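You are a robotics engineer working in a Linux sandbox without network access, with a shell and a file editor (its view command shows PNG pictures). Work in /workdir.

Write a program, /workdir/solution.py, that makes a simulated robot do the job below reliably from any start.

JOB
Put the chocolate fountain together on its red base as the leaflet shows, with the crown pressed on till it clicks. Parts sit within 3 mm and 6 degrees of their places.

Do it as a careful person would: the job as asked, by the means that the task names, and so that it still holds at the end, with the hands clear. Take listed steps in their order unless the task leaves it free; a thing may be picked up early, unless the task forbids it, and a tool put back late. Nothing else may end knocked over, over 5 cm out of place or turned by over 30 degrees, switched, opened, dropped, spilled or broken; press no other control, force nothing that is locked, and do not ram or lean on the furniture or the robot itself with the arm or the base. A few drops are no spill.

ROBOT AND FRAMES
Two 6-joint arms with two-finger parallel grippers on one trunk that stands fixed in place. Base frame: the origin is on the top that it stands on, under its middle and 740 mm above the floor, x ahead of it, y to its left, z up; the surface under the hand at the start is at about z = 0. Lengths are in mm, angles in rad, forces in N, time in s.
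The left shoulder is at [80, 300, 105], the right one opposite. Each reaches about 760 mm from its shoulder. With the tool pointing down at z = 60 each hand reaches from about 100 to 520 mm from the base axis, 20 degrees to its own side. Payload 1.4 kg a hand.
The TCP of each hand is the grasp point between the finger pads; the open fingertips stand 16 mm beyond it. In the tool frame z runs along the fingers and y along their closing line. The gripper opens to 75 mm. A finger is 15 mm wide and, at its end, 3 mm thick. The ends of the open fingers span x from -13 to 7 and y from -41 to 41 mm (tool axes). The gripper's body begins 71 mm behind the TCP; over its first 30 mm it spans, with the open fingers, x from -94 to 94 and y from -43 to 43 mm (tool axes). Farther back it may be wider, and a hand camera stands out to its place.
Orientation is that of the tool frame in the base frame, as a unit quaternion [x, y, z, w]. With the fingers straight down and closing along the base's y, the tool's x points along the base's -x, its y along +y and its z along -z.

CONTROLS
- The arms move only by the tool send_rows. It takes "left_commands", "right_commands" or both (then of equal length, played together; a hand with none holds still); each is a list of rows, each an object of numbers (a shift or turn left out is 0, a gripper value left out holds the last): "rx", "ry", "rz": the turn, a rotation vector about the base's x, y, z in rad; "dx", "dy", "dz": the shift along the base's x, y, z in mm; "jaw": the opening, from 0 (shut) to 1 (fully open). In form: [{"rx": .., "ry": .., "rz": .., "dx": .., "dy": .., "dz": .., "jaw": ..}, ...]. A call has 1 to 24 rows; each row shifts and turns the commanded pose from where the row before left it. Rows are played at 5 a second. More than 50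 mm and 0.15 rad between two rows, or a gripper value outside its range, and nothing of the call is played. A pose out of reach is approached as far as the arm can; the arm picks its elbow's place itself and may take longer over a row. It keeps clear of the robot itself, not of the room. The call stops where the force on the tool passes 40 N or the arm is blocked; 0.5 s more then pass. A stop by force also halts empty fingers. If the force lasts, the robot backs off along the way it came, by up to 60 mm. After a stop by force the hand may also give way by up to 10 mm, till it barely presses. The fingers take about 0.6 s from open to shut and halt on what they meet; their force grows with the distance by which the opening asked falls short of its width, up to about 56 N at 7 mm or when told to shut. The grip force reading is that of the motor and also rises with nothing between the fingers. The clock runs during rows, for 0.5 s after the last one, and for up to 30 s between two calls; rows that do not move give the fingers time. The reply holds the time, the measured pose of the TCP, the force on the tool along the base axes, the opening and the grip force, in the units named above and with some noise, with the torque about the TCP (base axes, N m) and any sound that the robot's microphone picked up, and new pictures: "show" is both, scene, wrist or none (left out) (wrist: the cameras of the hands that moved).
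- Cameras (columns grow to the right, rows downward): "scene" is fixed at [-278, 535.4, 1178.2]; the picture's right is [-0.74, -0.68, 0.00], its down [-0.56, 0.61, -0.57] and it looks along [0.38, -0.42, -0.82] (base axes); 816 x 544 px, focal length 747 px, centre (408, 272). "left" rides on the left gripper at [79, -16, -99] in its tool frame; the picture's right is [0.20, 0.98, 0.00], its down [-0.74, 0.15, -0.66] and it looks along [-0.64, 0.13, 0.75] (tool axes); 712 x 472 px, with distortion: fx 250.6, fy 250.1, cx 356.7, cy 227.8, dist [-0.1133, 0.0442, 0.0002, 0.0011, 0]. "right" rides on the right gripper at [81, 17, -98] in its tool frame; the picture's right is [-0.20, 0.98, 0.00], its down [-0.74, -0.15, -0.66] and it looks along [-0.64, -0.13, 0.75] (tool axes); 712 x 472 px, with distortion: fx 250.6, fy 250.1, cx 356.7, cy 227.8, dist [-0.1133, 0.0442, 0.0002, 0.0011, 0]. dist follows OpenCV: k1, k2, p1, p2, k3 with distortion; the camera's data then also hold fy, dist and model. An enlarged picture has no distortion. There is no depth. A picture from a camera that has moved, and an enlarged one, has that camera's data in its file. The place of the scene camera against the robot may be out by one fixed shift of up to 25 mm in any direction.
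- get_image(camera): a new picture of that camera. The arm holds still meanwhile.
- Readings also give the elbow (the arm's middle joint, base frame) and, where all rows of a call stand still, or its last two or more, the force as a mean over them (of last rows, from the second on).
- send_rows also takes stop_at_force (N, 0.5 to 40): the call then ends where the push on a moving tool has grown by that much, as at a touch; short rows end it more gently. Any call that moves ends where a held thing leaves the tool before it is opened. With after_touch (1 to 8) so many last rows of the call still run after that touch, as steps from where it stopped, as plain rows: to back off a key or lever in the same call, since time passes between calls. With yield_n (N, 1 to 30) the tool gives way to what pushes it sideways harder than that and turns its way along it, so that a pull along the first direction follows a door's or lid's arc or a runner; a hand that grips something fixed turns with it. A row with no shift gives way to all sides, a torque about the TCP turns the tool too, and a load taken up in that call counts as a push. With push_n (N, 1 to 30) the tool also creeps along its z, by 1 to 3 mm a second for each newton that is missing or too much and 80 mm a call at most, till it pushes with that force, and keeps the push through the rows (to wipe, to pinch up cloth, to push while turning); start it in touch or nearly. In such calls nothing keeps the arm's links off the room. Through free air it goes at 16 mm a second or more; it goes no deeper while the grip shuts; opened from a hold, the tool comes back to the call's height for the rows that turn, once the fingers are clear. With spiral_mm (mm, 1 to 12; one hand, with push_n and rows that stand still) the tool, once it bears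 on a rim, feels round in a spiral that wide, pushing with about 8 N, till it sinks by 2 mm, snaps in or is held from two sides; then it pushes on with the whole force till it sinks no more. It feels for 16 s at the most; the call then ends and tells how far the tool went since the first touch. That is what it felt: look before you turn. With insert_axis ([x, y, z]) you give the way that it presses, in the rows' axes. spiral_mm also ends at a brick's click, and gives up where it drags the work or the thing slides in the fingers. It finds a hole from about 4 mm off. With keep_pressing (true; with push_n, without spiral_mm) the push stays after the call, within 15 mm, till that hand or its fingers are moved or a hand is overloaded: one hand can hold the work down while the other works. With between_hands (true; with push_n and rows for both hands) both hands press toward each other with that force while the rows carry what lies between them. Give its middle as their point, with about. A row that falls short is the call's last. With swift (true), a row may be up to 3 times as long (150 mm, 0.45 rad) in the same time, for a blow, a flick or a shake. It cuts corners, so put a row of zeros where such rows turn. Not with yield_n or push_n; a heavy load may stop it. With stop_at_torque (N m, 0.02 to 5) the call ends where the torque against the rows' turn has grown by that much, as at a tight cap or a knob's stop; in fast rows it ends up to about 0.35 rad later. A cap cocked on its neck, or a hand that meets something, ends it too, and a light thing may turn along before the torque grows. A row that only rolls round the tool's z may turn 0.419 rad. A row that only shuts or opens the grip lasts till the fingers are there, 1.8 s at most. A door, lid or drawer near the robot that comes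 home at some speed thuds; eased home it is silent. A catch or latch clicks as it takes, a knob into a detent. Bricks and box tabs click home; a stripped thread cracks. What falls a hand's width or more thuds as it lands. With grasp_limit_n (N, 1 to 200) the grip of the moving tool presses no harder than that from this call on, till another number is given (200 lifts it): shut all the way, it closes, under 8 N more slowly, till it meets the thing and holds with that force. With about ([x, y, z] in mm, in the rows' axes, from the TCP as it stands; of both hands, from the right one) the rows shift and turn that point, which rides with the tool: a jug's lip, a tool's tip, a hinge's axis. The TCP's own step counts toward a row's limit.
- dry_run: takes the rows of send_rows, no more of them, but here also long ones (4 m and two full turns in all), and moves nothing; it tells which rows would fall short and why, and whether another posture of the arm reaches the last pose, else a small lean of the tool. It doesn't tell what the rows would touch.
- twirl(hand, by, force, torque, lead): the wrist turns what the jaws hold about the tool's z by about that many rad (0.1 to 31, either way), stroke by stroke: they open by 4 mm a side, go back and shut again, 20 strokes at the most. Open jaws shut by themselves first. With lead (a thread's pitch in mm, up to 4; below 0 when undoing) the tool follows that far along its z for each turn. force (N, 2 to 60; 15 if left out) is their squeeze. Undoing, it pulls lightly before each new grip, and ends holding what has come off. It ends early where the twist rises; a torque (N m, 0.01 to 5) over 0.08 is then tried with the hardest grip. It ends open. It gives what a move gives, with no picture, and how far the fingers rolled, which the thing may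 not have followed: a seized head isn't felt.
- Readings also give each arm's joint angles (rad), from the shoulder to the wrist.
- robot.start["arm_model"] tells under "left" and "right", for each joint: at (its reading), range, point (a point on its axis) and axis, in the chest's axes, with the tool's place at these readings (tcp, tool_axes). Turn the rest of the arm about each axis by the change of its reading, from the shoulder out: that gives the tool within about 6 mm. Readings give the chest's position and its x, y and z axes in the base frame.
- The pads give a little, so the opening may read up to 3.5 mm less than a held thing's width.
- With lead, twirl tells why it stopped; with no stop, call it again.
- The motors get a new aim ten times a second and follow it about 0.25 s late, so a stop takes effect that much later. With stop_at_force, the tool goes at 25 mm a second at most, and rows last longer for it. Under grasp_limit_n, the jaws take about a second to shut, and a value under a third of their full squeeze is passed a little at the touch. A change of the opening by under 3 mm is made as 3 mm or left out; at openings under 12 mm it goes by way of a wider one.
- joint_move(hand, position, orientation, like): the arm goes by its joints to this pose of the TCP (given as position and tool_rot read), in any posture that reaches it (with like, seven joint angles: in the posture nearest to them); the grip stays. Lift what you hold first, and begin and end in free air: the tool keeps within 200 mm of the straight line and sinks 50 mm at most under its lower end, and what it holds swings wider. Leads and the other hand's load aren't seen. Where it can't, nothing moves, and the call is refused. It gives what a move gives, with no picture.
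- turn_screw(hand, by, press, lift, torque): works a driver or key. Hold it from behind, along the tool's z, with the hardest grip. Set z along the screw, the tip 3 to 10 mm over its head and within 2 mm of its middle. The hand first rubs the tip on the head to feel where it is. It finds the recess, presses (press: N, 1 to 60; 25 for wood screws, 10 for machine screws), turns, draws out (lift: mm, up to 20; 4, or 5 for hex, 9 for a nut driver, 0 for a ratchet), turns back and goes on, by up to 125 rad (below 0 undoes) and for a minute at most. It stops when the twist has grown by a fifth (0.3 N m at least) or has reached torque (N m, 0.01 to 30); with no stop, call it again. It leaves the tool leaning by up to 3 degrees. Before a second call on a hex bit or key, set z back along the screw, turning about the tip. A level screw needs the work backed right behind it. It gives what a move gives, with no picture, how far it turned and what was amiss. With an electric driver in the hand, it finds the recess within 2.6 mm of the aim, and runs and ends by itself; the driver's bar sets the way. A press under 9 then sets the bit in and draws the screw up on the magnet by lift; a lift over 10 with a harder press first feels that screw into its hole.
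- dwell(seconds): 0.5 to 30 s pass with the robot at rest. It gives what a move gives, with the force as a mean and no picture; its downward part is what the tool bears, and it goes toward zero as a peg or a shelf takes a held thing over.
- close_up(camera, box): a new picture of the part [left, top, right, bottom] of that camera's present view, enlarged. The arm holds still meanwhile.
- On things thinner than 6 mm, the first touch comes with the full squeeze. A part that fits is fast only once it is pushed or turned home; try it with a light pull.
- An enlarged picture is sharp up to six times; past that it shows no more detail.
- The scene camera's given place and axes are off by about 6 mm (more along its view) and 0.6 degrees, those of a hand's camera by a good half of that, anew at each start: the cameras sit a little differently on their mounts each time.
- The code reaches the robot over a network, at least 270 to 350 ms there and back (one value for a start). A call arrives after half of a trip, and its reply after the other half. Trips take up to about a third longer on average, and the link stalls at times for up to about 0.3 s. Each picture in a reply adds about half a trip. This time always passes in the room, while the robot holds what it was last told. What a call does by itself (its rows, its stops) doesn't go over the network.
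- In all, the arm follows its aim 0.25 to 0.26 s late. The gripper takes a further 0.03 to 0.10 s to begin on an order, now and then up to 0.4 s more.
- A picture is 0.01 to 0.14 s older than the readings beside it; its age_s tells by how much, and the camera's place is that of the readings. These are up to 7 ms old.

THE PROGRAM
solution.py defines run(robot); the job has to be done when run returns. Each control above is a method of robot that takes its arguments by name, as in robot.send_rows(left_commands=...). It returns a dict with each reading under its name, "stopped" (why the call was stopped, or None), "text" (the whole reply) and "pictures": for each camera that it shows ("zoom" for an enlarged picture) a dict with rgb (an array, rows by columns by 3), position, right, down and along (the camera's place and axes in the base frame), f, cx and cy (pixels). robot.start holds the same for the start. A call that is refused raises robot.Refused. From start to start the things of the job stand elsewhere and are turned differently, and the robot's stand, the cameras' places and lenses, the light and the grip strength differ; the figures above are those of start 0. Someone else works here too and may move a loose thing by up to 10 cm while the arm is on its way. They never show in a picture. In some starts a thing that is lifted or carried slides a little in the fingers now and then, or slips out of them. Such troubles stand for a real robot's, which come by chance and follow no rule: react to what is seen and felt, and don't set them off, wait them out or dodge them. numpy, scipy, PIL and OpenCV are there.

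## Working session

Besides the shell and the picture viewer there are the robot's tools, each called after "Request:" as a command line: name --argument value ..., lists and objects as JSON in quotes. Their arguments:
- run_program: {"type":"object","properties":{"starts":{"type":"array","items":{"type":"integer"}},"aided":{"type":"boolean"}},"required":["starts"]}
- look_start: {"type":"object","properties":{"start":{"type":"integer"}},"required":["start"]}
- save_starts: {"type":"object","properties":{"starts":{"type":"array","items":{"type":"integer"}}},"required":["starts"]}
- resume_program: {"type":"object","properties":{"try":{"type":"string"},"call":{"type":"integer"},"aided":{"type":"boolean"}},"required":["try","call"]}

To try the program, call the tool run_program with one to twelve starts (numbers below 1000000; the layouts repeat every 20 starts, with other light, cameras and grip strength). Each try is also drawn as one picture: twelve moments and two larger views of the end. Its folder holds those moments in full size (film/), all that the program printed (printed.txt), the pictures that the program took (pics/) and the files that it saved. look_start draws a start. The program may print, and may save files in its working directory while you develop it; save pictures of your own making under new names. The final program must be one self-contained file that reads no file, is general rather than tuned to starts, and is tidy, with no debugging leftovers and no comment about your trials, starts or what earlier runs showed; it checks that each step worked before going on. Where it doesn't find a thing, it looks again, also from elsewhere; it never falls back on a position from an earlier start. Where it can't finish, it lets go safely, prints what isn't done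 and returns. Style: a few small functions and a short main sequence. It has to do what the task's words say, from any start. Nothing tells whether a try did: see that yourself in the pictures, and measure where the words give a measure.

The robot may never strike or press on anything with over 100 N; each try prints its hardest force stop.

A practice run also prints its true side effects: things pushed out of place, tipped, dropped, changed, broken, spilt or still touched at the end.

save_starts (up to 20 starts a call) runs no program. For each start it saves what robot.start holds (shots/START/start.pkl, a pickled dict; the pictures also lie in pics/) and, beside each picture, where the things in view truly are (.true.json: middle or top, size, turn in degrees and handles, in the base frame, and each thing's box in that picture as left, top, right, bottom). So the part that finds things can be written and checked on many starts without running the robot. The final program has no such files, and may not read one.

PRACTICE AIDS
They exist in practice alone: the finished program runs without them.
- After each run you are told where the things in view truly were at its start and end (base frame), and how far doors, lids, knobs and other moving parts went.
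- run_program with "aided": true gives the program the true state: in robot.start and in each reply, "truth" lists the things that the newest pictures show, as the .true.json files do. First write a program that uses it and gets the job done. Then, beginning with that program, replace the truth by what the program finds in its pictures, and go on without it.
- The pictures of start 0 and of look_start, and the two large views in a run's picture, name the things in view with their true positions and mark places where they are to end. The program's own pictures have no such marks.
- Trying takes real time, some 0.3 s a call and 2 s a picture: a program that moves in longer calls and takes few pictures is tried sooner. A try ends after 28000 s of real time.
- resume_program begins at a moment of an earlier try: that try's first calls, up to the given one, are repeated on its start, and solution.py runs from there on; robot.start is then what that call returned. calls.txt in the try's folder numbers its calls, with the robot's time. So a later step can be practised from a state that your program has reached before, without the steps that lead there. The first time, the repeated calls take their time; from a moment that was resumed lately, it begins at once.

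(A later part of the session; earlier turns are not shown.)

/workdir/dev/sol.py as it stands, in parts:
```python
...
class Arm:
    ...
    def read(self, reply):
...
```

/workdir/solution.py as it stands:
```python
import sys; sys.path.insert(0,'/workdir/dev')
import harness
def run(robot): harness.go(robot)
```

```bash
cd /workdir/dev; cat p4_world.py p5_plan.py
```

```text
# ---------------------------------------------------------------- what is where

Offer = namedtuple("Offer", "score part pose")


class Part:
    """A part's shape and its pose: in the base frame, or in the tool frame of the arm that holds it.

    A search expects it at the height floor, give or take floor_doubt, and upright within lean degrees.
    leniency is by how much a match may fall short in a search; it grows when the part is sought in vain."""

    def __init__(self, name, shape, floor=TRAY_FLOOR, pose=None):
        self.name, self.shape, self.floor, self.pose = name, shape, floor, pose
        self.holder = self.index = self.carrier = self.origin = None
        self.floor_doubt, self.lean, self.leniency = 0.3, 0.1, 0.0
        self.covered = self.clicked = self.in_place = False

    @property
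    def place(self):
        return self.holder.hand @ self.pose if self.holder else self.pose

    @property
    def slide(self):
        """About how far it may slide in the fingers and still be held; None if it isn't held."""
        return self.holder and spread(1, min(15, self.shape.height / 7), 1.5, self.shape.loose_yaw)

    def rides_on(self, other):
        return self is other or self.carrier is not None and self.carrier.rides_on(other)


class World:
    """The filter. For each arm it holds joint offsets, a shift and the camera's mount; for each part a pose."""
    ARM_DOUBT = np.r_[0.7 * DEG, [1.3 * DEG] * 2, [2.5 * DEG] * 3, [5.0] * 3, [4.0] * 3, [0.3 * DEG] * 3]

    def __init__(self, robot, parts):
        self.robot, self.parts, self.base = robot, parts, parts[0]
        self.arms = [Arm(robot, side, np.arange(15) + 15 * k) for k, side in enumerate(("left", "right"))]
        self.arms[0].other, self.arms[1].other = self.arms[::-1]
        for k, part in enumerate(parts):
            part.index = np.arange(6) + 30 + 6 * k
        self.cov = np.diag(np.r_[self.ARM_DOUBT, self.ARM_DOUBT, np.ones(6 * len(parts))] ** 2)

    def known(self):
        return [part for part in self.parts if part.pose is not None]

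    def missing(self):
        return [part for part in self.parts if part.pose is None]

    def stack(self):
        return [part for part in self.known() if part.rides_on(self.base)]

    def forget(self, part):
        """A part has gone from where it was. It may be on a tray or the table; a flat one may lean on something."""
        part.pose = part.holder = part.carrier = None
        flat = part.shape.radius > part.shape.height
        part.floor, part.floor_doubt, part.lean = (TRAY_FLOOR, 5.0, 6.0) if flat else (2.5, 2.5, 0.1)

    def shake(self, part, sigma):
        """Allow for a part having moved by about sigma in its own axes, together with all that it carries."""
        root = np.zeros((len(self.cov), 6))
        for rider in self.known():
            if rider.rides_on(part):
                root[rider.index] = lever((rider.pose - part.pose)[:3, 3], part.pose[:3, :3]) * sigma
        self.cov = self.cov + root @ root.T

    def put(self, part, pose, sigma, holder=None, carrier=None):
        """Set a part's pose anew; it shares the error of its carrier."""
        part.pose, part.holder, part.carrier = pose, holder, carrier
        change = np.eye(len(self.cov))
        change[part.index] = 0
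        if carrier:
            change[np.ix_(part.index, carrier.index)] = lever((pose - carrier.pose)[:3, 3])
        self.cov = change @ self.cov @ change.T
        self.shake(part, sigma)

    def influence(self, arm, part, T):
        """How each state moves a pose T that the arm's camera sees: of a part, or of the hand's own fingers."""
        S, seen = np.zeros((6, len(self.cov))), arm.mount[:3, :3].T
        S[:, arm.index[9:]] = -lever(T[:3, 3], seen)
        if part is None:
            return S
        to_camera = lever(np.zeros(3), arm.camera[:3, :3].T)
        S[:, part.index] = to_camera @ lever(np.zeros(3), part.holder.hand[:3, :3]) if part.holder else to_camera
        for mover, sign in ((arm, -1), (part.holder, 1)):
            if mover:
                J = mover.chain.jacobian(mover.q + mover.offsets, part.place[:3, 3] - mover.shift)[1]
                S[:, mover.index[:9]] += sign * to_camera @ np.hstack([J, np.eye(6, 3)])
        return S

    def correct(self, change):
        for arm in self.arms:
            d = change[arm.index]
            arm.offsets, arm.shift, arm.mount = arm.offsets + d[:6], arm.shift + d[6:9], nudged(arm.mount, d[9:])
        for part in self.known():
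            part.pose = nudged(part.pose, change[part.index])

    def seen_pose(self, arm, part):
        return inv(arm.mount) if part is None else inv(arm.camera) @ part.place

    def blockers(self, arm, part):
        """Everything else that may hide a part, or the fingers, with its pose in the camera's frame."""
        solids = [(other.shape, self.seen_pose(arm, other)) for other in self.known() if other is not part]
        for owner in self.arms if part else []:
            margin = 6 if owner is not arm else 0.7 if part is arm.load else 2
            solids += [(hull, inv(arm.camera) @ owner.hand) for hull in Fingers(owner.opening).solids(margin)]
        return solids

    def expect(self, arm, part):
        """A part's pose as the camera should see it, how the states move it, and its covariance."""
        T = self.seen_pose(arm, part)
        S = self.influence(arm, part, T)
        blur, depth = 0.05 + np.linalg.norm(T[:3, 3]) ** 2 / 3e5, np.r_[0.007 * T[:3, 3], 0, 0, 0]
        noise = np.diag([blur] * 3 + [0.1 * DEG] * 3) ** 2 + np.outer(depth, depth) * (part is not None)
        return T, S, S @ self.cov @ S.T + noise

    def fit(self, arm, view, part):
        T, _, cov = self.expect(arm, part)
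        shape = Fingers(arm.opening) if part is None else part.shape
        return best_fit(view, shape, T, cov, self.blockers(arm, part))

    def accept(self, arm, part, fit):
        T, S, cov = self.expect(arm, part)
        gain = self.cov @ S.T
        self.correct(gain @ np.linalg.solve(cov, twist_between(T, fit.pose)))
        self.cov = self.cov - gain @ np.linalg.solve(np.eye(6) + fit.information @ cov, fit.information) @ gain.T
        self.cov = (self.cov + self.cov.T) / 2

    def picture(self, arm, points=None):
        """A new picture from an arm's camera, with the arms at rest; given points, it is enlarged to hold those."""
        if any(each.travelled.any() for each in self.arms):
            arm.read_both(self.robot.dwell(seconds=0.5))
        if points is None:
            picture = self.robot.get_image(camera=arm.side)["pictures"][arm.side]
        else:
            box = arm.lens.box(moved(inv(arm.camera), points))
            picture = self.robot.close_up(camera=arm.side, box=box)["pictures"]["zoom"]
        for each in self.arms:
            way, index = np.minimum(each.travelled, 1.0) ** 0.7, each.index[:9]
            drift = np.r_[(0.01 + 0.1 * way.max() + 0.25 * way) * DEG, [0.03 + 0.8 * way.max()] * 3]
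            self.cov[index, index] += drift ** 2
            each.travelled = np.zeros(6)
        return View(picture, arm.cast)

    def loose_fit(self, arm, view, part, sigma):
        """The fit of a part that may have moved by about sigma, and the covariance that goes with that.

        Seen in the other hand, it may as well be that hand's place which is wrong."""
        cov = self.cov
        self.shake(part, sigma)
        if part.holder is arm.other:
            self.cov[(part.holder.index[6:9],) * 2] += (sigma[:3] / 2) ** 2
        fit, loose, self.cov = self.fit(arm, view, part), self.cov, cov
        return fit, loose

    def measure(self, arm, view, part, sigma=None):
        """Fit one part, or the fingers, and take the fit in if it is good.

        A part that may have moved by about sigma counts as moved only if it fits clearly better so."""
        fit = self.fit(arm, view, part)
        fit = fit if fit and (fit.good(part.shape.faint) if part else fit.good()) else None
        if sigma is not None:
            wide, cov = self.loose_fit(arm, view, part, sigma)
            if wide and wide.good() and (fit is None or wide.quality > fit.quality + 0.07):
                fit, self.cov = wide, cov
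        if fit:
            self.accept(arm, part, fit)
        return fit

    def observe(self, arm, view, parts=None):
        """Measure these parts, or all that are near, the largest in the picture first. Returns the good fits."""
        def extent(part):
            T = self.seen_pose(arm, part)
            return visible_outline(view, part.shape, T, [], 12)[0][2].sum() * (np.linalg.norm(T[:3, 3]) < 520)
        sizes = {part: extent(part) for part in parts or self.known() if not part.covered}
        order = sorted((part for part in sizes if sizes[part] > 4), key=sizes.get, reverse=True)
        fits = {part: self.measure(arm, view, part, part.slide) for part in order}
        return {part: fit for part, fit in fits.items() if fit}

    def share_in_view(self, arm, part):
        return visible_outline(arm.lens, part.shape, self.seen_pose(arm, part), self.blockers(arm, part))[1]

    def forget_absent(self, arm, view, seen):
        """Forget the loose parts that should be in plain view, but aren't among those seen nor close by."""
        for part in self.known():
            loose = not (part in seen or part.holder or part.rides_on(self.base))
            if loose and np.linalg.norm(self.seen_pose(arm, part)[:3, 3]) < 330 and self.share_in_view(arm, part) > 0.8:
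                if not self.measure(arm, view, part, spread(8, 1, 0.5, part.shape.loose_yaw)):
                    self.forget(part)

    def find_stack(self, arm, view):
        """Search a picture for a fountain that has been moved, by its basin or else its bare base."""
        stack = self.stack()
        probe, poses, cov = stack[:2][-1], [part.pose for part in stack], self.cov
        for pose in likely_places(view, arm.camera, probe.shape, probe.pose[2, 3]):
            shift = frame(p=(pose - probe.pose)[:3, 3])
            for part in stack:
                part.pose = shift @ part.pose
            self.shake(self.base, spread(10, 0.3, 0.1))
            fit = self.fit(arm, view, probe)
            if fit and fit.good() and fit.likeness > probe.shape.sure + 0.04:
                self.accept(arm, probe, fit)
                return True
            self.cov = cov
            for part, old in zip(stack, poses):
                part.pose = old
        return False

    def vacant(self, part, pose):
        return all(np.linalg.norm((other.pose - pose)[:2, 3]) > 0.7 * (other.shape.radius + part.shape.radius)
                   for other in self.known() if other is not part and not other.holder)

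    def stand(self, arm, part, pose):
        """Put a part where a search with this arm's camera found it."""
        slack = 6 + 500 * np.sqrt(np.diag(self.cov)[arm.index[3]])
        self.put(part, pose, spread(slack, part.floor_doubt, part.lean, part.shape.loose_yaw))

    def try_place(self, arm, view, part, pose):
        """The fit of an unplaced part, were it standing about there, and the pose that this would give it."""
        cov = self.cov
        self.stand(arm, part, pose)
        fit = self.fit(arm, view, part)
        part.pose, self.cov = None, cov
        if fit and fit.quality > 0.2 and fit.share > 0.55 and fit.surprise < 40:
            found = arm.camera @ fit.pose
            return Offer(fit.likeness, part, found if part.lean > 1 else upright(found, part.floor))

    def discover(self, arm, view):
        """Search a picture for the parts whose place is unknown, and confirm each match in an enlarged one."""
        def wanted():
            return {part.shape: part for part in self.missing()[::-1]}
        offers = [self.try_place(arm, view, part, pose) for part in wanted().values()
                  for pose in likely_places(view, arm.camera, part.shape, part.floor) if self.vacant(part, pose)]
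        offers = [offer for offer in offers if offer and offer.score + offer.part.leniency > 0.3]
        offers.sort(key=lambda offer: -offer.score)
        while offers:
            spot = offers[0].pose
            rivals = [offer for offer in offers if np.linalg.norm((offer.pose - spot)[:3, 3]) < 25]
            offers = [offer for offer in offers if np.linalg.norm((offer.pose - spot)[:3, 3]) >= 25]
            rivals = {offer.part.shape: offer.pose for offer in rivals[::-1]}
            if any(shape in TIERS for shape in rivals):
                rivals = {shape: spot for shape in TIERS} | rivals
            rivals = {wanted()[shape]: pose for shape, pose in rivals.items() if shape in wanted()}
            if any(self.vacant(part, pose) for part, pose in rivals.items()):
                self.confirm(arm, rivals)

    def confirm(self, arm, rivals):
        """Decide in an enlarged picture which of these parts, if any, stands at its supposed pose."""
        view = self.picture(arm, np.vstack([moved(pose, part.shape.skin()) for part, pose in rivals.items()]))
        offers = [self.try_place(arm, view, part, pose) for part, pose in rivals.items()]
        best = max(filter(None, offers), key=lambda offer: offer.score, default=None)
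        if best and best.score + best.part.leniency > best.part.shape.sure and self.vacant(best.part, best.pose):
            self.stand(arm, best.part, best.pose)
            if not self.measure(arm, view, best.part):
                best.part.pose = None


# ---------------------------------------------------------------- planning

Grasp = namedtuple("Grasp", "arm dip take_yaw give_yaw")
FINGERTIP = np.array([6.5, 0.0, 16.0])
# The gripper's body, its camera, and the camera's line of sight to the fingertips.
HAND_BALLS = np.array([[-42, 0, -125, 42], [-42, 0, -165, 45], [88, 0, -108, 30], [55, 0, -110, 20],
                       [20, 0, -110, 20], [42, 0, -50, 0]]
                      + [[x, y, -82, 23] for x in (-8, -42, -76) for y in (-42, 0, 42)], float)
FINGER_BALLS = np.array([[1, 2, 10, 8], [-5, 4, -8, 13], [-12, 8, -30, 19], [-42, 8, -42, 17], [-8, 13, -52, 17],
                         [-70, 13, -58, 15]], float)


def balls(arm, poses, q, opening):
    """The load, hand and arm as balls for each pose: centres, radii, and how many come before the arm's."""
    fingers = FINGER_BALLS + [0, opening / 2, 0, 0]
    load = [[*point, 3] for point in moved(arm.load.pose, arm.load.shape.skin())] if arm.load else np.zeros((0, 4))
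    hand = np.vstack([load, HAND_BALLS, fingers, fingers * [1, -1, 1, 1]])
    joints = arm.chain.forward(q)[1] + arm.shift
    links = [joints[:, k] + t * (joints[:, k + 1] - joints[:, k]) for k in (1, 2) for t in np.linspace(0.2, 1, 5)]
    centres = np.concatenate([moved(poses, hand[:, :3]), np.stack(links + [joints[:, 4]], 1)], 1)
    return centres, np.r_[hand[:, 3], [40] * 11], len(hand)


def from_drum(P, centre, radius, top):
    """Signed distance from an upright cylinder that reaches down to the table."""
    out, up = np.linalg.norm(P[..., :2] - centre[:2], axis=-1) - radius, P[..., 2] - top
    return np.where((out > 0) & (up > 0), np.hypot(out, up), np.maximum(out, up))


def clearance(world, arm, poses, opening, ignore=(), axes=3):
    """For each tool pose: the gap to everything else, and the room that the arm has left.

    With axes=2 the other arm is kept clear of at any height."""
    q, room = arm.postures(poses)
    P, radii, count = balls(arm, poses, q, opening)
    trunk = from_drum(P, np.zeros(2), 45, 900)
    edge = max([FAR_SIDE] + [part.pose[0, 3] + part.shape.radius for part in world.known() if part in ignore])
    far_side = np.maximum(edge + 0.35 * P[..., 2] - P[..., 0], P[..., 2] - 270)
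    own_foot = np.where(np.arange(len(radii)) < count, from_drum(P, arm.chain.foot, 55, 140), 99)
    gaps = [trunk, far_side, own_foot]
    for part in world.known():
        if not part.holder and part not in ignore:
            gaps += [from_drum(P, part.pose[:3, 3], r, part.pose[2, 3] + z) for r, z in part.shape.drums]
    other = arm.other
    if other not in ignore:
        centres, sizes, _ = balls(other, other.hand[None], other.q[None] + other.offsets, other.opening)
        gaps.append([(cdist(some[:, :axes], centres[0, :, :axes]) - sizes - 10).min(1) for some in P])
    return (np.min(gaps, 0) - radii).min(1), room


def polar(arm, T):
    """A pose as its bearing from the arm's foot and the pose with that bearing taken out."""
    bearing = np.arctan2(*(T[:3, 3] - arm.chain.foot)[1::-1])
    return bearing, inv(frame(turn(bearing * UP), arm.chain.foot)) @ T


def swing(arm, bearing, local):
    return frame(turn(np.multiply.outer(bearing, UP)), arm.chain.foot) @ local


def waypoint(arm, end, reach, height):
    """A route's end lifted and brought within a range of reach, the fingers raised if the arm needs that."""
    place = frame(end[:3, :3], [np.clip(end[0, 3], *reach), 0, max(end[2, 3], height)])
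    options = nudged(place, np.outer(np.arange(0, 36, 5) * DEG, np.r_[0, 0, 0, -end[:3, 1]]))
    own, *room = arm.postures(swing(arm, 0.0, np.concatenate([end[None], options])))[1]
    return options[np.minimum(room, min(own - 0.005, 0.08)).argmax()]


def routes(arm, A, B):
    """Ways from pose A to pose B, the plainest first: lift, draw in, swing round, reach out, lower."""
    (a, first), (b, last) = polar(arm, A), polar(arm, B)
    reaches = {(0, 999): 0, (0, 300): 140, (270, 320): 150, (0, 235): 155}
    heights = 0, 170, 230, 275, 310, 345
    for reach, height in sorted(product(reaches, heights), key=lambda way: reaches[way[0]] + way[1]):
        lift = min(height, 265 if reach[0] else 999)
        keys = [(a, first), (a, waypoint(arm, first, (0, 999), lift)), (a, waypoint(arm, first, reach, height)),
                (b, waypoint(arm, last, reach, height)), (b, waypoint(arm, last, (0, 999), lift)), (b, last)]
        way = []
        for (p, P), (q, Q) in zip(keys, keys[1:]):
            length = np.linalg.norm(twist_between(P, Q) * np.repeat([1, 150], 3)) + 350 * abs(q - p)
            count = int(np.ceil(length / 22 - 0.01))
            way += [*swing(arm, np.linspace(p, q, count + 1)[1:], line(P, Q, count))] if count else []
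        yield np.array(way or [B])


def extended(world, arm, begun, goal):
    """A way that has been begun, carried on to a pose by the plainest route that keeps clear; None if there is none."""
    ends = np.array([begun[-1], goal])
    end_gap, end_room = clearance(world, arm, ends, arm.opening)
    best, chosen = -18, None
    for way in routes(arm, *ends):
        gap, room = clearance(world, arm, way, arm.opening)
        gone = np.linalg.norm(way[:, None, :3, 3] - ends[:, :3, 3], axis=2)
        needed = np.minimum(25, (end_gap - 2 + 0.1 * gone).min(1))
        score = min((gap - needed).min(), 300 * (room.min() - min(0.02, end_room.min() - 0.01)))
        if score > best and arm.reaches(np.array([*begun[1:], *way])):
            best, chosen = score, [*begun, *way]
        if best >= 0:
            break
    return chosen


def ways(world, arm, goal):
    """The direct way to a pose, then ways by a place high up in the open; None for each that there isn't."""
    yield extended(world, arm, [arm.hand], goal)
    places = np.array([outlook(arm, bearing, 270, 300, 40) for bearing in (-35, 0, 35)])
    for place in places[clearance(world, arm, places, arm.opening)[0] > 25]:
        begun = extended(world, arm, [arm.hand], place)
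        yield begun and extended(world, arm, begun, goal)


def travel(world, arm, goal, short=0):
    """Move the hand, with its load, to a pose or till so far short of it."""
    way = next(filter(None, ways(world, arm, goal)), None)
    if way is None:
        raise Trouble(f"the {arm.side} arm has no clear way")
    while len(way) > 2 and np.linalg.norm((way[-1] - goal)[:3, 3]) < short:
        way.pop()
    stopped = arm.follow(np.array(way[1:]), pace=20 if arm.load else 30)
    if stopped and np.linalg.norm((way[-1] - arm.hand)[:3, 3]) > 25:
        raise Trouble(f"the {arm.side} arm did not get there: {stopped}")


def outlook(arm, bearing, reach, height, dip):
    """A pose that faces away from the arm's foot; the bearing, in degrees, counts toward the other arm."""
    bearing = -bearing * DEG * np.sign(arm.chain.foot[1])
    return swing(arm, bearing, frame(hold(0.0, dip * DEG), [reach, 0, height]))


def park(world, arm):
    goal = outlook(arm, -35, 220, 290, 45)
    if np.linalg.norm((goal - arm.hand)[:3, 3]) > 30:
        travel(world, arm, goal)


def side_views(world, arm, target, across):
    """A few poses from which the hand's camera sees the target, as nearly as may be square to the direction across."""
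    options = np.array(list(product((-1, 1), range(-45, 46, 15), (215, 255, 300, 350), range(-30, 31, 15), (36, 46))))
    side, askew, far, aside, dip = options.T
    bearing = across + (90 * side + askew) * DEG
    R = hold(bearing + aside * DEG, dip * DEG)
    eyes = np.column_stack([target[0] - far * np.cos(bearing), target[1] - far * np.sin(bearing),
                            150 + 0.55 * target[2] + 0 * far])
    poses = frame(R, eyes - R @ arm.mount[:3, 3])
    gap, room = clearance(world, arm, poses, 75, axes=2)
    room = np.minimum(np.minimum(gap, 250 * room), 25)
    score = 3 * room - 0.4 * np.abs(askew) - 0.1 * far - 0.25 * np.abs(aside) - 0.3 * dip
    usable = room > 12
    for _ in range(3):
        if usable.any():
            best = np.where(usable, score, -np.inf).argmax()
            usable &= np.linalg.norm(eyes - eyes[best], axis=1) > 50
            yield poses[best]


def gripping(job, pose, yaw, dip):
    """The tool pose that grips the job's part at a pose. The hand leans with the part, but not toward the table."""
    ahead, axis = hold(yaw, 0.0)[..., 2], pose[:3, 2]
    R = turn(np.cross(UP, axis - np.minimum(ahead @ axis, 0)[..., None] * ahead)) @ hold(yaw, dip)
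    return frame(R, raised(pose, job.grip)[:3, 3] + 2.5 * ahead - R @ FINGERTIP)


def backed(T, back, up):
    """A tool pose drawn back on the level and lifted."""
    return frame(T[..., :3, :3], T[..., :3, 3] + up * UP - back * np.cross(T[..., :3, 1], UP))


def best_yaw(world, arm, job, dip, pose, offsets, ignore, shunned):
    """How good the best direction is from which to hold a part at a pose, with the hand also backed off, and which.

    Postures in which the hand lies far from where it is read count as bad: the robot takes them for blocked."""
    aside = np.arange(-60, 61, 10) * DEG
    yaws = polar(arm, pose)[0] + aside
    poses = np.concatenate([backed(gripping(job, pose, yaws, dip), *offset) for offset in offsets])
    gap, room = clearance(world, arm, poses, job.opening, [*ignore, arm.other])
    room = np.minimum(gap, 200 * room + 3).reshape(len(offsets), -1).min(0)
    astray = np.linalg.norm((arm.as_read(poses) - poses)[:, :3, 3], axis=1).reshape(len(offsets), -1).max(0)
    distrust = np.minimum(sum(1.5 + 3 * np.exp(-((yaws - yaw) / 0.25) ** 2) for yaw in shunned), 12)
    leaning_back = np.maximum(-hold(yaws, 0.0)[..., 2] @ pose[:3, 2] / DEG - 1, 0)
    score = np.where(room < -4, -np.inf, np.interp(room, [-4, 14, 25], [-4, 14, 18]))
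    score -= 6 * np.abs(aside) + distrust + leaning_back + 2 * np.maximum(astray - 43, 0)
    return score.max(), yaws[score.argmax()]


def choose_grasp(world, job, tried):
    """The arm, dip and directions for taking and placing a part that leave most room and differ from those tried."""
    plans, seat, stack = [], raised(job.carrier.pose, job.seat), world.stack()
    beside = stack if job.part.carrier else [job.part]
    for arm, (rank, dip) in product(world.arms, enumerate(np.array(job.dips) * DEG)):
        own = [grasp for grasp in tried if grasp.arm is arm]
        take = best_yaw(world, arm, job, dip, job.part.pose, [(0, 0), job.standoff, (0, 60)], beside,
                        [grasp.take_yaw for grasp in own])
        give = best_yaw(world, arm, job, dip, seat, [(0, 0), (60, 0), (0, job.hover - job.seat)], stack,
                        [grasp.give_yaw for grasp in own])
        span = sum(np.linalg.norm(pose[:2, 3] - arm.chain.foot[:2]) for pose in (seat, job.part.pose))
        grasp = Grasp(arm, dip, take[1], take[1] if job.part.carrier else give[1])
        plans.append((min(take[0], give[0]) - 3 * rank - span / 50, grasp))
    score, grasp = max(plans, key=lambda plan: plan[0])
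    if score == -np.inf:
        raise Trouble(f"no room to take the {job.part.name}")
    return grasp
```

```bash
cd /workdir; cp dev/sol.py solution.py; awk 'length>120' solution.py | wc -l; grep -n "open(\|pickle\|truth\|TODO\|debug" solution.py; python3 -c "import ast;ast.parse(open('solution.py').read());print('ok')"; md5sum solution.py; df -h /workdir | tail -1
```

```text
0
ok
d70bbb5ffd92e442a146303c5fc3a84a  solution.py
/dev/vda        252G   27G   55G  33% /
```

Request:
run_program --starts '[1000,1001,1002,1003,1004,1005,1006,1007,1008,1009,1010,1011]'

```text
start 1000: the program ran to its end; ended at 1150 s after 760 calls; force stops 0; side effects: none; picture: runs/032_start1000/film.png
truly, at the start (base frame, mm): red fountain base middle [290.0, -50.0, 54.0], turned -90.0 degrees; steel fountain basin middle [303.0, 179.0, 24.0], turned 179.0 degrees; white spiral auger middle [375.0, -290.0, 88.0], turned 180.0 degrees; cream fountain tower middle [375.0, -213.0, 100.0], turned -180.0 degrees; large steel tier middle [260.0, -403.0, 22.0], turned -180.0 degrees; red spacer sleeve middle [375.0, -365.0, 20.0], turned -180.0 degrees; middle steel tier middle [258.0, -250.0, 22.0], turned -180.0 degrees; red spacer sleeve middle [375.0, -438.0, 20.0], turned 180.0 degrees; small steel tier middle [360.0, 338.0, 22.0], turned 179.0 degrees; cream fountain crown middle [245.0, 340.0, 20.0], turned 179.0 degrees; brown tower tray middle [300.0, -325.0, 12.0], turned -180.0 degrees; brown basin tray middle [304.0, 239.0, 7.0], turned 179.0 degrees; fountain leaflet middle [565.0, 46.0, 133.0], turned -88.0 degrees
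truly, at the end (base frame, mm): red fountain base middle [290.0, -50.0, 54.0], turned -90.0 degrees; steel fountain basin middle [290.0, -50.0, 89.0], turned 149.0 degrees; cream fountain tower middle [291.0, -51.0, 169.0], turned -178.0 degrees; middle steel tier middle [291.0, -51.0, 184.0], turned -107.0 degrees; small steel tier middle [291.0, -51.0, 230.0], turned 86.0 degrees; cream fountain crown middle [291.0, -51.0, 264.0], turned 73.0 degrees; brown tower tray middle [300.0, -325.0, 12.0], turned 180.0 degrees; brown basin tray middle [304.0, 239.0, 7.0], turned 179.0 degrees
truly, parts that move: pizza box right front ear turns from 90 (shut) to 0 (open) degrees: -0 at the start, -0 to -0 on the way, -0 at the end; pizza box front wall turns from 90 (shut) to 0 (open) degrees: -0 at the start, -0 to -0 on the way, -0 at the end; pizza box wall top turns from 90 (shut) to 0 (open) degrees: -0 at the start, -0 to -0 on the way, -0 at the end
The fountain is put together.

start 1001: the program ran to its end; ended at 1150 s after 758 calls; force stops 0; side effects: none; picture: runs/032_start1001/film.png
truly, at the start (base frame, mm): red fountain base middle [290.0, -50.0, 54.0], turned -90.0 degrees; steel fountain basin middle [308.0, 178.0, 24.0], turned 178.0 degrees; white spiral auger middle [375.0, -290.0, 88.0], turned 180.0 degrees; cream fountain tower middle [375.0, -213.0, 100.0], turned -180.0 degrees; large steel tier middle [260.0, -403.0, 22.0], turned -180.0 degrees; red spacer sleeve middle [375.0, -365.0, 20.0], turned -180.0 degrees; middle steel tier middle [258.0, -250.0, 22.0], turned -180.0 degrees; red spacer sleeve middle [375.0, -438.0, 20.0], turned 180.0 degrees; small steel tier middle [368.0, 336.0, 22.0], turned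 178.0 degrees; cream fountain crown middle [253.0, 339.0, 20.0], turned 178.0 degrees; brown tower tray middle [300.0, -325.0, 12.0], turned -180.0 degrees; brown basin tray middle [310.0, 238.0, 7.0], turned 178.0 degrees; fountain leaflet middle [565.0, -101.0, 133.0], turned -94.0 degrees
truly, at the end (base frame, mm): red fountain base middle [290.0, -50.0, 54.0], turned -90.0 degrees; steel fountain basin middle [289.0, -51.0, 89.0], turned 146.0 degrees; cream fountain tower middle [290.0, -50.0, 169.0], turned -179.0 degrees; large steel tier middle [291.0, -51.0, 138.0], turned -89.0 degrees; middle steel tier middle [290.0, -51.0, 184.0], turned -108.0 degrees; small steel tier middle [290.0, -51.0, 230.0], turned 86.0 degrees; cream fountain crown middle [290.0, -50.0, 264.0], turned 82.0 degrees; brown tower tray middle [300.0, -325.0, 12.0], turned 180.0 degrees; brown basin tray middle [310.0, 238.0, 7.0], turned 178.0 degrees
The fountain is put together.

start 1002: the program ran to its end; ended at 1115 s after 754 calls; force stops 0; side effects: none; picture: runs/032_start1002/film.png
truly, at the start (base frame, mm): red fountain base middle [290.0, 200.0, 54.0], turned -90.0 degrees; steel fountain basin middle [332.0, 430.0, 24.0], turned -173.0 degrees; white spiral auger middle [375.0, -40.0, 88.0], turned 180.0 degrees; cream fountain tower middle [375.0, 37.0, 100.0], turned -180.0 degrees; large steel tier middle [260.0, -153.0, 22.0], turned -180.0 degrees; red spacer sleeve middle [375.0, -115.0, 20.0], turned -180.0 degrees; middle steel tier middle [258.0, 0.0, 22.0], turned -180.0 degrees; red spacer sleeve middle [375.0, -188.0, 20.0], turned 180.0 degrees; small steel tier middle [368.0, 596.0, 22.0], turned -173.0 degrees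; cream fountain crown middle [253.0, 582.0, 20.0], turned -173.0 degrees; fountain leaflet middle [583.0, 175.0, 133.0], turned -90.0 degrees; brown basin tray middle [325.0, 490.0, 7.0], turned -173.0 degrees; brown tower tray middle [300.0, -75.0, 12.0], turned -180.0 degrees
truly, at the end (base frame, mm): cream fountain tower middle [289.0, 201.0, 169.0], turned 137.0 degrees; large steel tier middle [289.0, 201.0, 138.0], turned 173.0 degrees; middle steel tier middle [290.0, 201.0, 184.0], turned -147.0 degrees; small steel tier middle [289.0, 201.0, 230.0], turned 130.0 degrees; cream fountain crown middle [289.0, 201.0, 264.0], turned 110.0 degrees; brown basin tray middle [325.0, 490.0, 7.0], turned -173.0 degrees
The fountain is put together.

start 1003: the program ran to its end; ended at 1143 s after 759 calls; force stops 0; side effects: none; picture: runs/032_start1003/film.png
truly, at the start (base frame, mm): red fountain base middle [290.0, -50.0, 54.0], turned -90.0 degrees; steel fountain basin middle [310.0, 210.0, 24.0], turned 179.0 degrees; white spiral auger middle [375.0, -290.0, 88.0], turned 180.0 degrees; cream fountain tower middle [375.0, -213.0, 100.0], turned -180.0 degrees; large steel tier middle [260.0, -403.0, 22.0], turned -180.0 degrees; red spacer sleeve middle [375.0, -365.0, 20.0], turned -180.0 degrees; middle steel tier middle [258.0, -250.0, 22.0], turned -180.0 degrees; red spacer sleeve middle [375.0, -438.0, 20.0], turned 180.0 degrees; small steel tier middle [369.0, 369.0, 22.0], turned 179.0 degrees; cream fountain crown middle [254.0, 371.0, 20.0], turned 179.0 degrees; brown basin tray middle [312.0, 270.0, 7.0], turned 179.0 degrees; brown tower tray middle [300.0, -325.0, 12.0], turned -180.0 degrees; fountain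 leaflet middle [586.0, -37.0, 133.0], turned -88.0 degrees
truly, at the end (base frame, mm): red fountain base middle [290.0, -50.0, 54.0], turned -90.0 degrees; steel fountain basin middle [290.0, -51.0, 89.0], turned 162.0 degrees; cream fountain tower middle [291.0, -51.0, 169.0], turned -178.0 degrees; large steel tier middle [291.0, -51.0, 138.0], turned -154.0 degrees; middle steel tier middle [291.0, -51.0, 184.0], turned -109.0 degrees; small steel tier middle [291.0, -50.0, 230.0], turned 88.0 degrees; cream fountain crown middle [291.0, -51.0, 264.0], turned 60.0 degrees; brown tower tray middle [300.0, -325.0, 12.0], turned 180.0 degrees; brown basin tray middle [312.0, 270.0, 7.0], turned 179.0 degrees
The fountain is put together.

start 1004: the program ran to its end; ended at 1091 s after 762 calls; force stops 0; side effects: none; picture: runs/032_start1004/film.png
truly, at the start (base frame, mm): red fountain base middle [290.0, -50.0, 54.0], turned -90.0 degrees; steel fountain basin middle [329.0, 193.0, 24.0], turned -173.0 degrees; white spiral auger middle [375.0, -290.0, 88.0], turned 180.0 degrees; cream fountain tower middle [375.0, -213.0, 100.0], turned -180.0 degrees; large steel tier middle [260.0, -403.0, 22.0], turned -180.0 degrees; red spacer sleeve middle [375.0, -365.0, 20.0], turned -180.0 degrees; middle steel tier middle [258.0, -250.0, 22.0], turned -180.0 degrees; red spacer sleeve middle [375.0, -438.0, 20.0], turned 180.0 degrees; small steel tier middle [364.0, 359.0, 22.0], turned -173.0 degrees; cream fountain crown middle [249.0, 345.0, 20.0], turned -173.0 degrees; brown basin tray middle [322.0, 253.0, 7.0], turned -173.0 degrees; brown tower tray middle [300.0, -325.0, 12.0], turned -180.0 degrees; fountain leaflet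 middle [586.0, -42.0, 133.0], turned -93.0 degrees
truly, at the end (base frame, mm): steel fountain basin middle [290.0, -50.0, 89.0], turned 154.0 degrees; cream fountain tower middle [290.0, -50.0, 169.0], turned -179.0 degrees; large steel tier middle [290.0, -50.0, 138.0], turned -158.0 degrees; middle steel tier middle [290.0, -50.0, 184.0], turned 173.0 degrees; small steel tier middle [290.0, -50.0, 230.0], turned 92.0 degrees; cream fountain crown middle [290.0, -50.0, 264.0], turned 91.0 degrees; brown tower tray middle [301.0, -325.0, 12.0], turned 180.0 degrees; brown basin tray middle [322.0, 253.0, 7.0], turned -173.0 degrees
The fountain is put together.

start 1005: the program ran to its end; ended at 1224 s after 794 calls; force stops 0; side effects: none; picture: runs/032_start1005/film.png
truly, at the start (base frame, mm): red fountain base middle [290.0, 150.0, 54.0], turned -90.0 degrees; steel fountain basin middle [300.0, 365.0, 24.0], turned 180.0 degrees; white spiral auger middle [375.0, -90.0, 88.0], turned 180.0 degrees; cream fountain tower middle [375.0, -13.0, 100.0], turned -180.0 degrees; large steel tier middle [260.0, -203.0, 22.0], turned -180.0 degrees; red spacer sleeve middle [375.0, -165.0, 20.0], turned -180.0 degrees; middle steel tier middle [258.0, -50.0, 22.0], turned -180.0 degrees; red spacer sleeve middle [375.0, -238.0, 20.0], turned 180.0 degrees; small steel tier middle [355.0, 525.0, 22.0], turned -180.0 degrees; cream fountain crown middle [240.0, 525.0, 20.0], turned 180.0 degrees; brown basin tray middle [300.0, 425.0, 7.0], turned -180.0 degrees; fountain leaflet middle [558.0, 132.0, 133.0], turned -90.0 degrees; brown tower tray middle [300.0, -125.0, 12.0], turned -180.0 degrees; folded red t-shirt middle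 [496.0, -299.0, -195.0], turned -89.0 degrees; folded red t-shirt middle [492.0, -306.0, -215.0], turned -91.0 degrees; folded grey jeans middle [222.0, -302.0, -186.0], turned -89.0 degrees
truly, at the end (base frame, mm): red fountain base middle [290.0, 150.0, 54.0], turned -90.0 degrees; steel fountain basin middle [291.0, 150.0, 89.0], turned 81.0 degrees; large steel tier middle [292.0, 150.0, 138.0], turned -172.0 degrees; middle steel tier middle [292.0, 150.0, 184.0], turned -162.0 degrees; small steel tier middle [292.0, 150.0, 230.0], turned 109.0 degrees; cream fountain crown middle [291.0, 150.0, 264.0], turned 97.0 degrees; brown basin tray middle [300.0, 425.0, 7.0], turned -180.0 degrees; brown tower tray middle [300.0, -125.0, 12.0], turned -180.0 degrees
The fountain is put together.

start 1006: the program ran to its end; ended at 1187 s after 781 calls; force stops 0; side effects: none; picture: runs/032_start1006/film.png
truly, at the start (base frame, mm): red fountain base middle [290.0, -50.0, 54.0], turned -90.0 degrees; steel fountain basin middle [307.0, 195.0, 24.0], turned 179.0 degrees; white spiral auger middle [375.0, -290.0, 88.0], turned 180.0 degrees; cream fountain tower middle [375.0, -213.0, 100.0], turned -180.0 degrees; large steel tier middle [260.0, -403.0, 22.0], turned -180.0 degrees; red spacer sleeve middle [375.0, -365.0, 20.0], turned -180.0 degrees; middle steel tier middle [258.0, -250.0, 22.0], turned -180.0 degrees; red spacer sleeve middle [375.0, -438.0, 20.0], turned 180.0 degrees; small steel tier middle [365.0, 354.0, 22.0], turned 179.0 degrees; cream fountain crown middle [250.0, 356.0, 20.0], turned 179.0 degrees; brown basin tray middle [308.0, 255.0, 7.0], turned 179.0 degrees; brown tower tray middle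 [300.0, -325.0, 12.0], turned -180.0 degrees; fountain leaflet middle [569.0, 29.0, 133.0], turned -95.0 degrees
truly, at the end (base frame, mm): red fountain base middle [290.0, -50.0, 54.0], turned -90.0 degrees; steel fountain basin middle [290.0, -51.0, 89.0], turned 179.0 degrees; cream fountain tower middle [291.0, -51.0, 169.0], turned -178.0 degrees; large steel tier middle [291.0, -52.0, 138.0], turned -166.0 degrees; middle steel tier middle [291.0, -52.0, 184.0], turned -106.0 degrees; red spacer sleeve middle [291.0, -51.0, 216.0], turned -110.0 degrees; small steel tier middle [291.0, -51.0, 230.0], turned 82.0 degrees; cream fountain crown middle [291.0, -51.0, 264.0], turned 68.0 degrees; brown tower tray middle [300.0, -325.0, 12.0], turned 180.0 degrees; brown basin tray middle [308.0, 255.0, 7.0], turned 179.0 degrees
the basin slipped out of the fingers
The fountain is put together.

start 1007: the program ran to its end; ended at 1079 s after 633 calls; force stops 0; side effects: none; picture: runs/032_start1007/film.png
truly, at the start (base frame, mm): red fountain base middle [290.0, 150.0, 54.0], turned -90.0 degrees; steel fountain basin middle [307.0, 397.0, 24.0], turned 178.0 degrees; white spiral auger middle [375.0, -90.0, 88.0], turned 180.0 degrees; cream fountain tower middle [375.0, -13.0, 100.0], turned -180.0 degrees; large steel tier middle [260.0, -203.0, 22.0], turned -180.0 degrees; red spacer sleeve middle [375.0, -165.0, 20.0], turned -180.0 degrees; middle steel tier middle [258.0, -50.0, 22.0], turned -180.0 degrees; red spacer sleeve middle [375.0, -238.0, 20.0], turned 180.0 degrees; small steel tier middle [369.0, 554.0, 22.0], turned 178.0 degrees; cream fountain crown middle [254.0, 559.0, 20.0], turned 178.0 degrees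; fountain leaflet middle [583.0, 219.0, 133.0], turned -88.0 degrees; brown basin tray middle [309.0, 457.0, 7.0], turned 178.0 degrees; brown tower tray middle [300.0, -125.0, 12.0], turned -180.0 degrees
truly, at the end (base frame, mm): red fountain base middle [290.0, 150.0, 54.0], turned -90.0 degrees; steel fountain basin middle [290.0, 151.0, 89.0], turned 86.0 degrees; white spiral auger middle [290.0, 150.0, 173.0], turned -149.0 degrees; cream fountain tower middle [404.0, -20.0, 29.0], turned 174.0 degrees; large steel tier middle [283.0, -229.0, 22.0], turned 178.0 degrees; red spacer sleeve middle [399.0, -195.0, 20.0], turned 178.0 degrees; middle steel tier middle [287.0, -76.0, 22.0], turned 178.0 degrees; red spacer sleeve middle [396.0, -268.0, 20.0], turned 178.0 degrees; small steel tier middle [369.0, 554.0, 22.0], turned 178.0 degrees; cream fountain crown middle [254.0, 559.0, 20.0], turned 178.0 degrees; brown basin tray middle [309.0, 457.0, 7.0], turned 178.0 degrees; brown tower tray middle [326.0, -152.0, 12.0], turned 178.0 degrees
the auger is no longer seen in its place
the tower is not where it was
the tower is not to be found
the tower is not to be found
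the tower is not to be found
the tower is not to be found
Not in place: auger, tower, large tier, first sleeve, middle tier, second sleeve, small tier, crown

start 1008: the program ran to its end; ended at 1153 s after 796 calls; force stops 0; side effects: none; picture: runs/032_start1008/film.png
truly, at the start (base frame, mm): red fountain base middle [290.0, 100.0, 54.0], turned -90.0 degrees; steel fountain basin middle [318.0, 333.0, 24.0], turned -176.0 degrees; white spiral auger middle [375.0, -140.0, 88.0], turned 180.0 degrees; cream fountain tower middle [375.0, -63.0, 100.0], turned -180.0 degrees; large steel tier middle [260.0, -253.0, 22.0], turned -180.0 degrees; red spacer sleeve middle [375.0, -215.0, 20.0], turned -180.0 degrees; middle steel tier middle [258.0, -100.0, 22.0], turned -180.0 degrees; red spacer sleeve middle [375.0, -288.0, 20.0], turned 180.0 degrees; small steel tier middle [362.0, 496.0, 22.0], turned -176.0 degrees; cream fountain crown middle [248.0, 489.0, 20.0], turned -176.0 degrees; brown basin tray middle [314.0, 393.0, 7.0], turned -176.0 degrees; brown tower tray middle [300.0, -175.0, 12.0], turned -180.0 degrees; fountain leaflet middle [563.0, 124.0, 133.0], turned -91.0 degrees
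truly, at the end (base frame, mm): red fountain base middle [290.0, 100.0, 54.0], turned -90.0 degrees; steel fountain basin middle [290.0, 100.0, 89.0], turned 126.0 degrees; cream fountain tower middle [290.0, 99.0, 169.0], turned -166.0 degrees; large steel tier middle [291.0, 99.0, 138.0], turned -173.0 degrees; middle steel tier middle [291.0, 99.0, 184.0], turned -176.0 degrees; small steel tier middle [291.0, 100.0, 230.0], turned 98.0 degrees; cream fountain crown middle [290.0, 99.0, 264.0], turned 96.0 degrees; brown basin tray middle [314.0, 393.0, 7.0], turned -176.0 degrees; brown tower tray middle [300.0, -175.0, 12.0], turned -180.0 degrees
the middle tier slipped out of the fingers
The fountain is put together.

start 1009: the program ran to its end; ended at 1110 s after 747 calls; force stops 0; side effects: none; picture: runs/032_start1009/film.png
truly, at the start (base frame, mm): red fountain base middle [290.0, -50.0, 54.0], turned -90.0 degrees; steel fountain basin middle [304.0, 180.0, 24.0], turned 179.0 degrees; white spiral auger middle [375.0, -290.0, 88.0], turned 180.0 degrees; cream fountain tower middle [375.0, -213.0, 100.0], turned -180.0 degrees; large steel tier middle [260.0, -403.0, 22.0], turned -180.0 degrees; red spacer sleeve middle [375.0, -365.0, 20.0], turned -180.0 degrees; middle steel tier middle [258.0, -250.0, 22.0], turned -180.0 degrees; red spacer sleeve middle [375.0, -438.0, 20.0], turned 180.0 degrees; small steel tier middle [361.0, 339.0, 22.0], turned 179.0 degrees; cream fountain crown middle [246.0, 341.0, 20.0], turned 179.0 degrees; brown basin tray middle [304.0, 240.0, 7.0], turned 179.0 degrees; brown tower tray middle [300.0, -325.0, 12.0], turned -180.0 degrees; fountain leaflet middle [594.0, -19.0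, 133.0], turned -90.0 degrees
truly, at the end (base frame, mm): red fountain base middle [290.0, -50.0, 54.0], turned -90.0 degrees; steel fountain basin middle [290.0, -50.0, 89.0], turned 129.0 degrees; cream fountain tower middle [291.0, -49.0, 169.0], turned -177.0 degrees; large steel tier middle [290.0, -49.0, 138.0], turned -153.0 degrees; middle steel tier middle [291.0, -50.0, 184.0], turned 173.0 degrees; small steel tier middle [291.0, -50.0, 230.0], turned 83.0 degrees; cream fountain crown middle [291.0, -49.0, 264.0], turned 68.0 degrees; brown tower tray middle [300.0, -325.0, 12.0], turned 180.0 degrees; brown basin tray middle [304.0, 240.0, 7.0], turned 179.0 degrees
The fountain is put together.

start 1010: the program ran to its end; ended at 1161 s after 780 calls; force stops 0; side effects: none; picture: runs/032_start1010/film.png
truly, at the start (base frame, mm): red fountain base middle [290.0, -50.0, 54.0], turned -90.0 degrees; steel fountain basin middle [312.0, 222.0, 24.0], turned 180.0 degrees; white spiral auger middle [375.0, -290.0, 88.0], turned 180.0 degrees; cream fountain tower middle [375.0, -213.0, 100.0], turned -180.0 degrees; large steel tier middle [260.0, -403.0, 22.0], turned -180.0 degrees; red spacer sleeve middle [375.0, -365.0, 20.0], turned -180.0 degrees; middle steel tier middle [258.0, -250.0, 22.0], turned -180.0 degrees; red spacer sleeve middle [375.0, -438.0, 20.0], turned 180.0 degrees; small steel tier middle [369.0, 381.0, 22.0], turned 180.0 degrees; cream fountain crown middle [254.0, 382.0, 20.0], turned 180.0 degrees; brown basin tray middle [313.0, 282.0, 7.0], turned 180.0 degrees; brown tower tray middle [300.0, -325.0, 12.0], turned -180.0 degrees; fountain leaflet middle [569.0, 17.0, 133.0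], turned -86.0 degrees
truly, at the end (base frame, mm): red fountain base middle [290.0, -50.0, 54.0], turned -90.0 degrees; steel fountain basin middle [290.0, -51.0, 89.0], turned 117.0 degrees; cream fountain tower middle [290.0, -50.0, 169.0], turned -179.0 degrees; large steel tier middle [291.0, -50.0, 138.0], turned -156.0 degrees; middle steel tier middle [291.0, -50.0, 184.0], turned -108.0 degrees; small steel tier middle [291.0, -50.0, 230.0], turned 82.0 degrees; cream fountain crown middle [290.0, -50.0, 264.0], turned 59.0 degrees; brown tower tray middle [300.0, -325.0, 12.0], turned 180.0 degrees; brown basin tray middle [313.0, 282.0, 7.0], turned 180.0 degrees
The fountain is put together.

start 1011: the program ran to its end; ended at 1162 s after 757 calls; force stops 0; side effects: none; picture: runs/032_start1011/film.png
truly, at the start (base frame, mm): red fountain base middle [290.0, -50.0, 54.0], turned -90.0 degrees; steel fountain basin middle [300.0, 165.0, 24.0], turned 180.0 degrees; white spiral auger middle [375.0, -290.0, 88.0], turned 180.0 degrees; cream fountain tower middle [375.0, -213.0, 100.0], turned -180.0 degrees; large steel tier middle [260.0, -403.0, 22.0], turned -180.0 degrees; red spacer sleeve middle [375.0, -365.0, 20.0], turned -180.0 degrees; middle steel tier middle [258.0, -250.0, 22.0], turned -180.0 degrees; red spacer sleeve middle [375.0, -438.0, 20.0], turned 180.0 degrees; small steel tier middle [355.0, 325.0, 22.0], turned -180.0 degrees; cream fountain crown middle [240.0, 325.0, 20.0], turned 180.0 degrees; brown tower tray middle [300.0, -325.0, 12.0], turned -180.0 degrees; brown basin tray middle [300.0, 225.0, 7.0], turned -180.0 degrees; fountain leaflet middle [583.0, -56.0, 133.0], turned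 -95.0 degrees; yellow t-shirt middle [345.0, 245.0, -223.0], its own corners (two of the hem, then the upper outer ends) [[140.0, 396.0, -223.0], [140.0, 94.0, -222.0], [446.0, 15.0, -222.0], [446.0, 475.0, -222.0]], the middle of its top edge [525.0, 245.0, -223.0], 100% lying open
truly, at the end (base frame, mm): steel fountain basin middle [290.0, -51.0, 89.0], turned 142.0 degrees; cream fountain tower middle [290.0, -50.0, 169.0], turned -178.0 degrees; large steel tier middle [290.0, -51.0, 138.0], turned -154.0 degrees; middle steel tier middle [290.0, -50.0, 184.0], turned 175.0 degrees; small steel tier middle [290.0, -51.0, 230.0], turned 87.0 degrees; cream fountain crown middle [290.0, -50.0, 264.0], turned 76.0 degrees; brown tower tray middle [300.0, -325.0, 12.0], turned 180.0 degrees; brown basin tray middle [300.0, 225.0, 7.0], turned 180.0 degrees
The fountain is put together.
```

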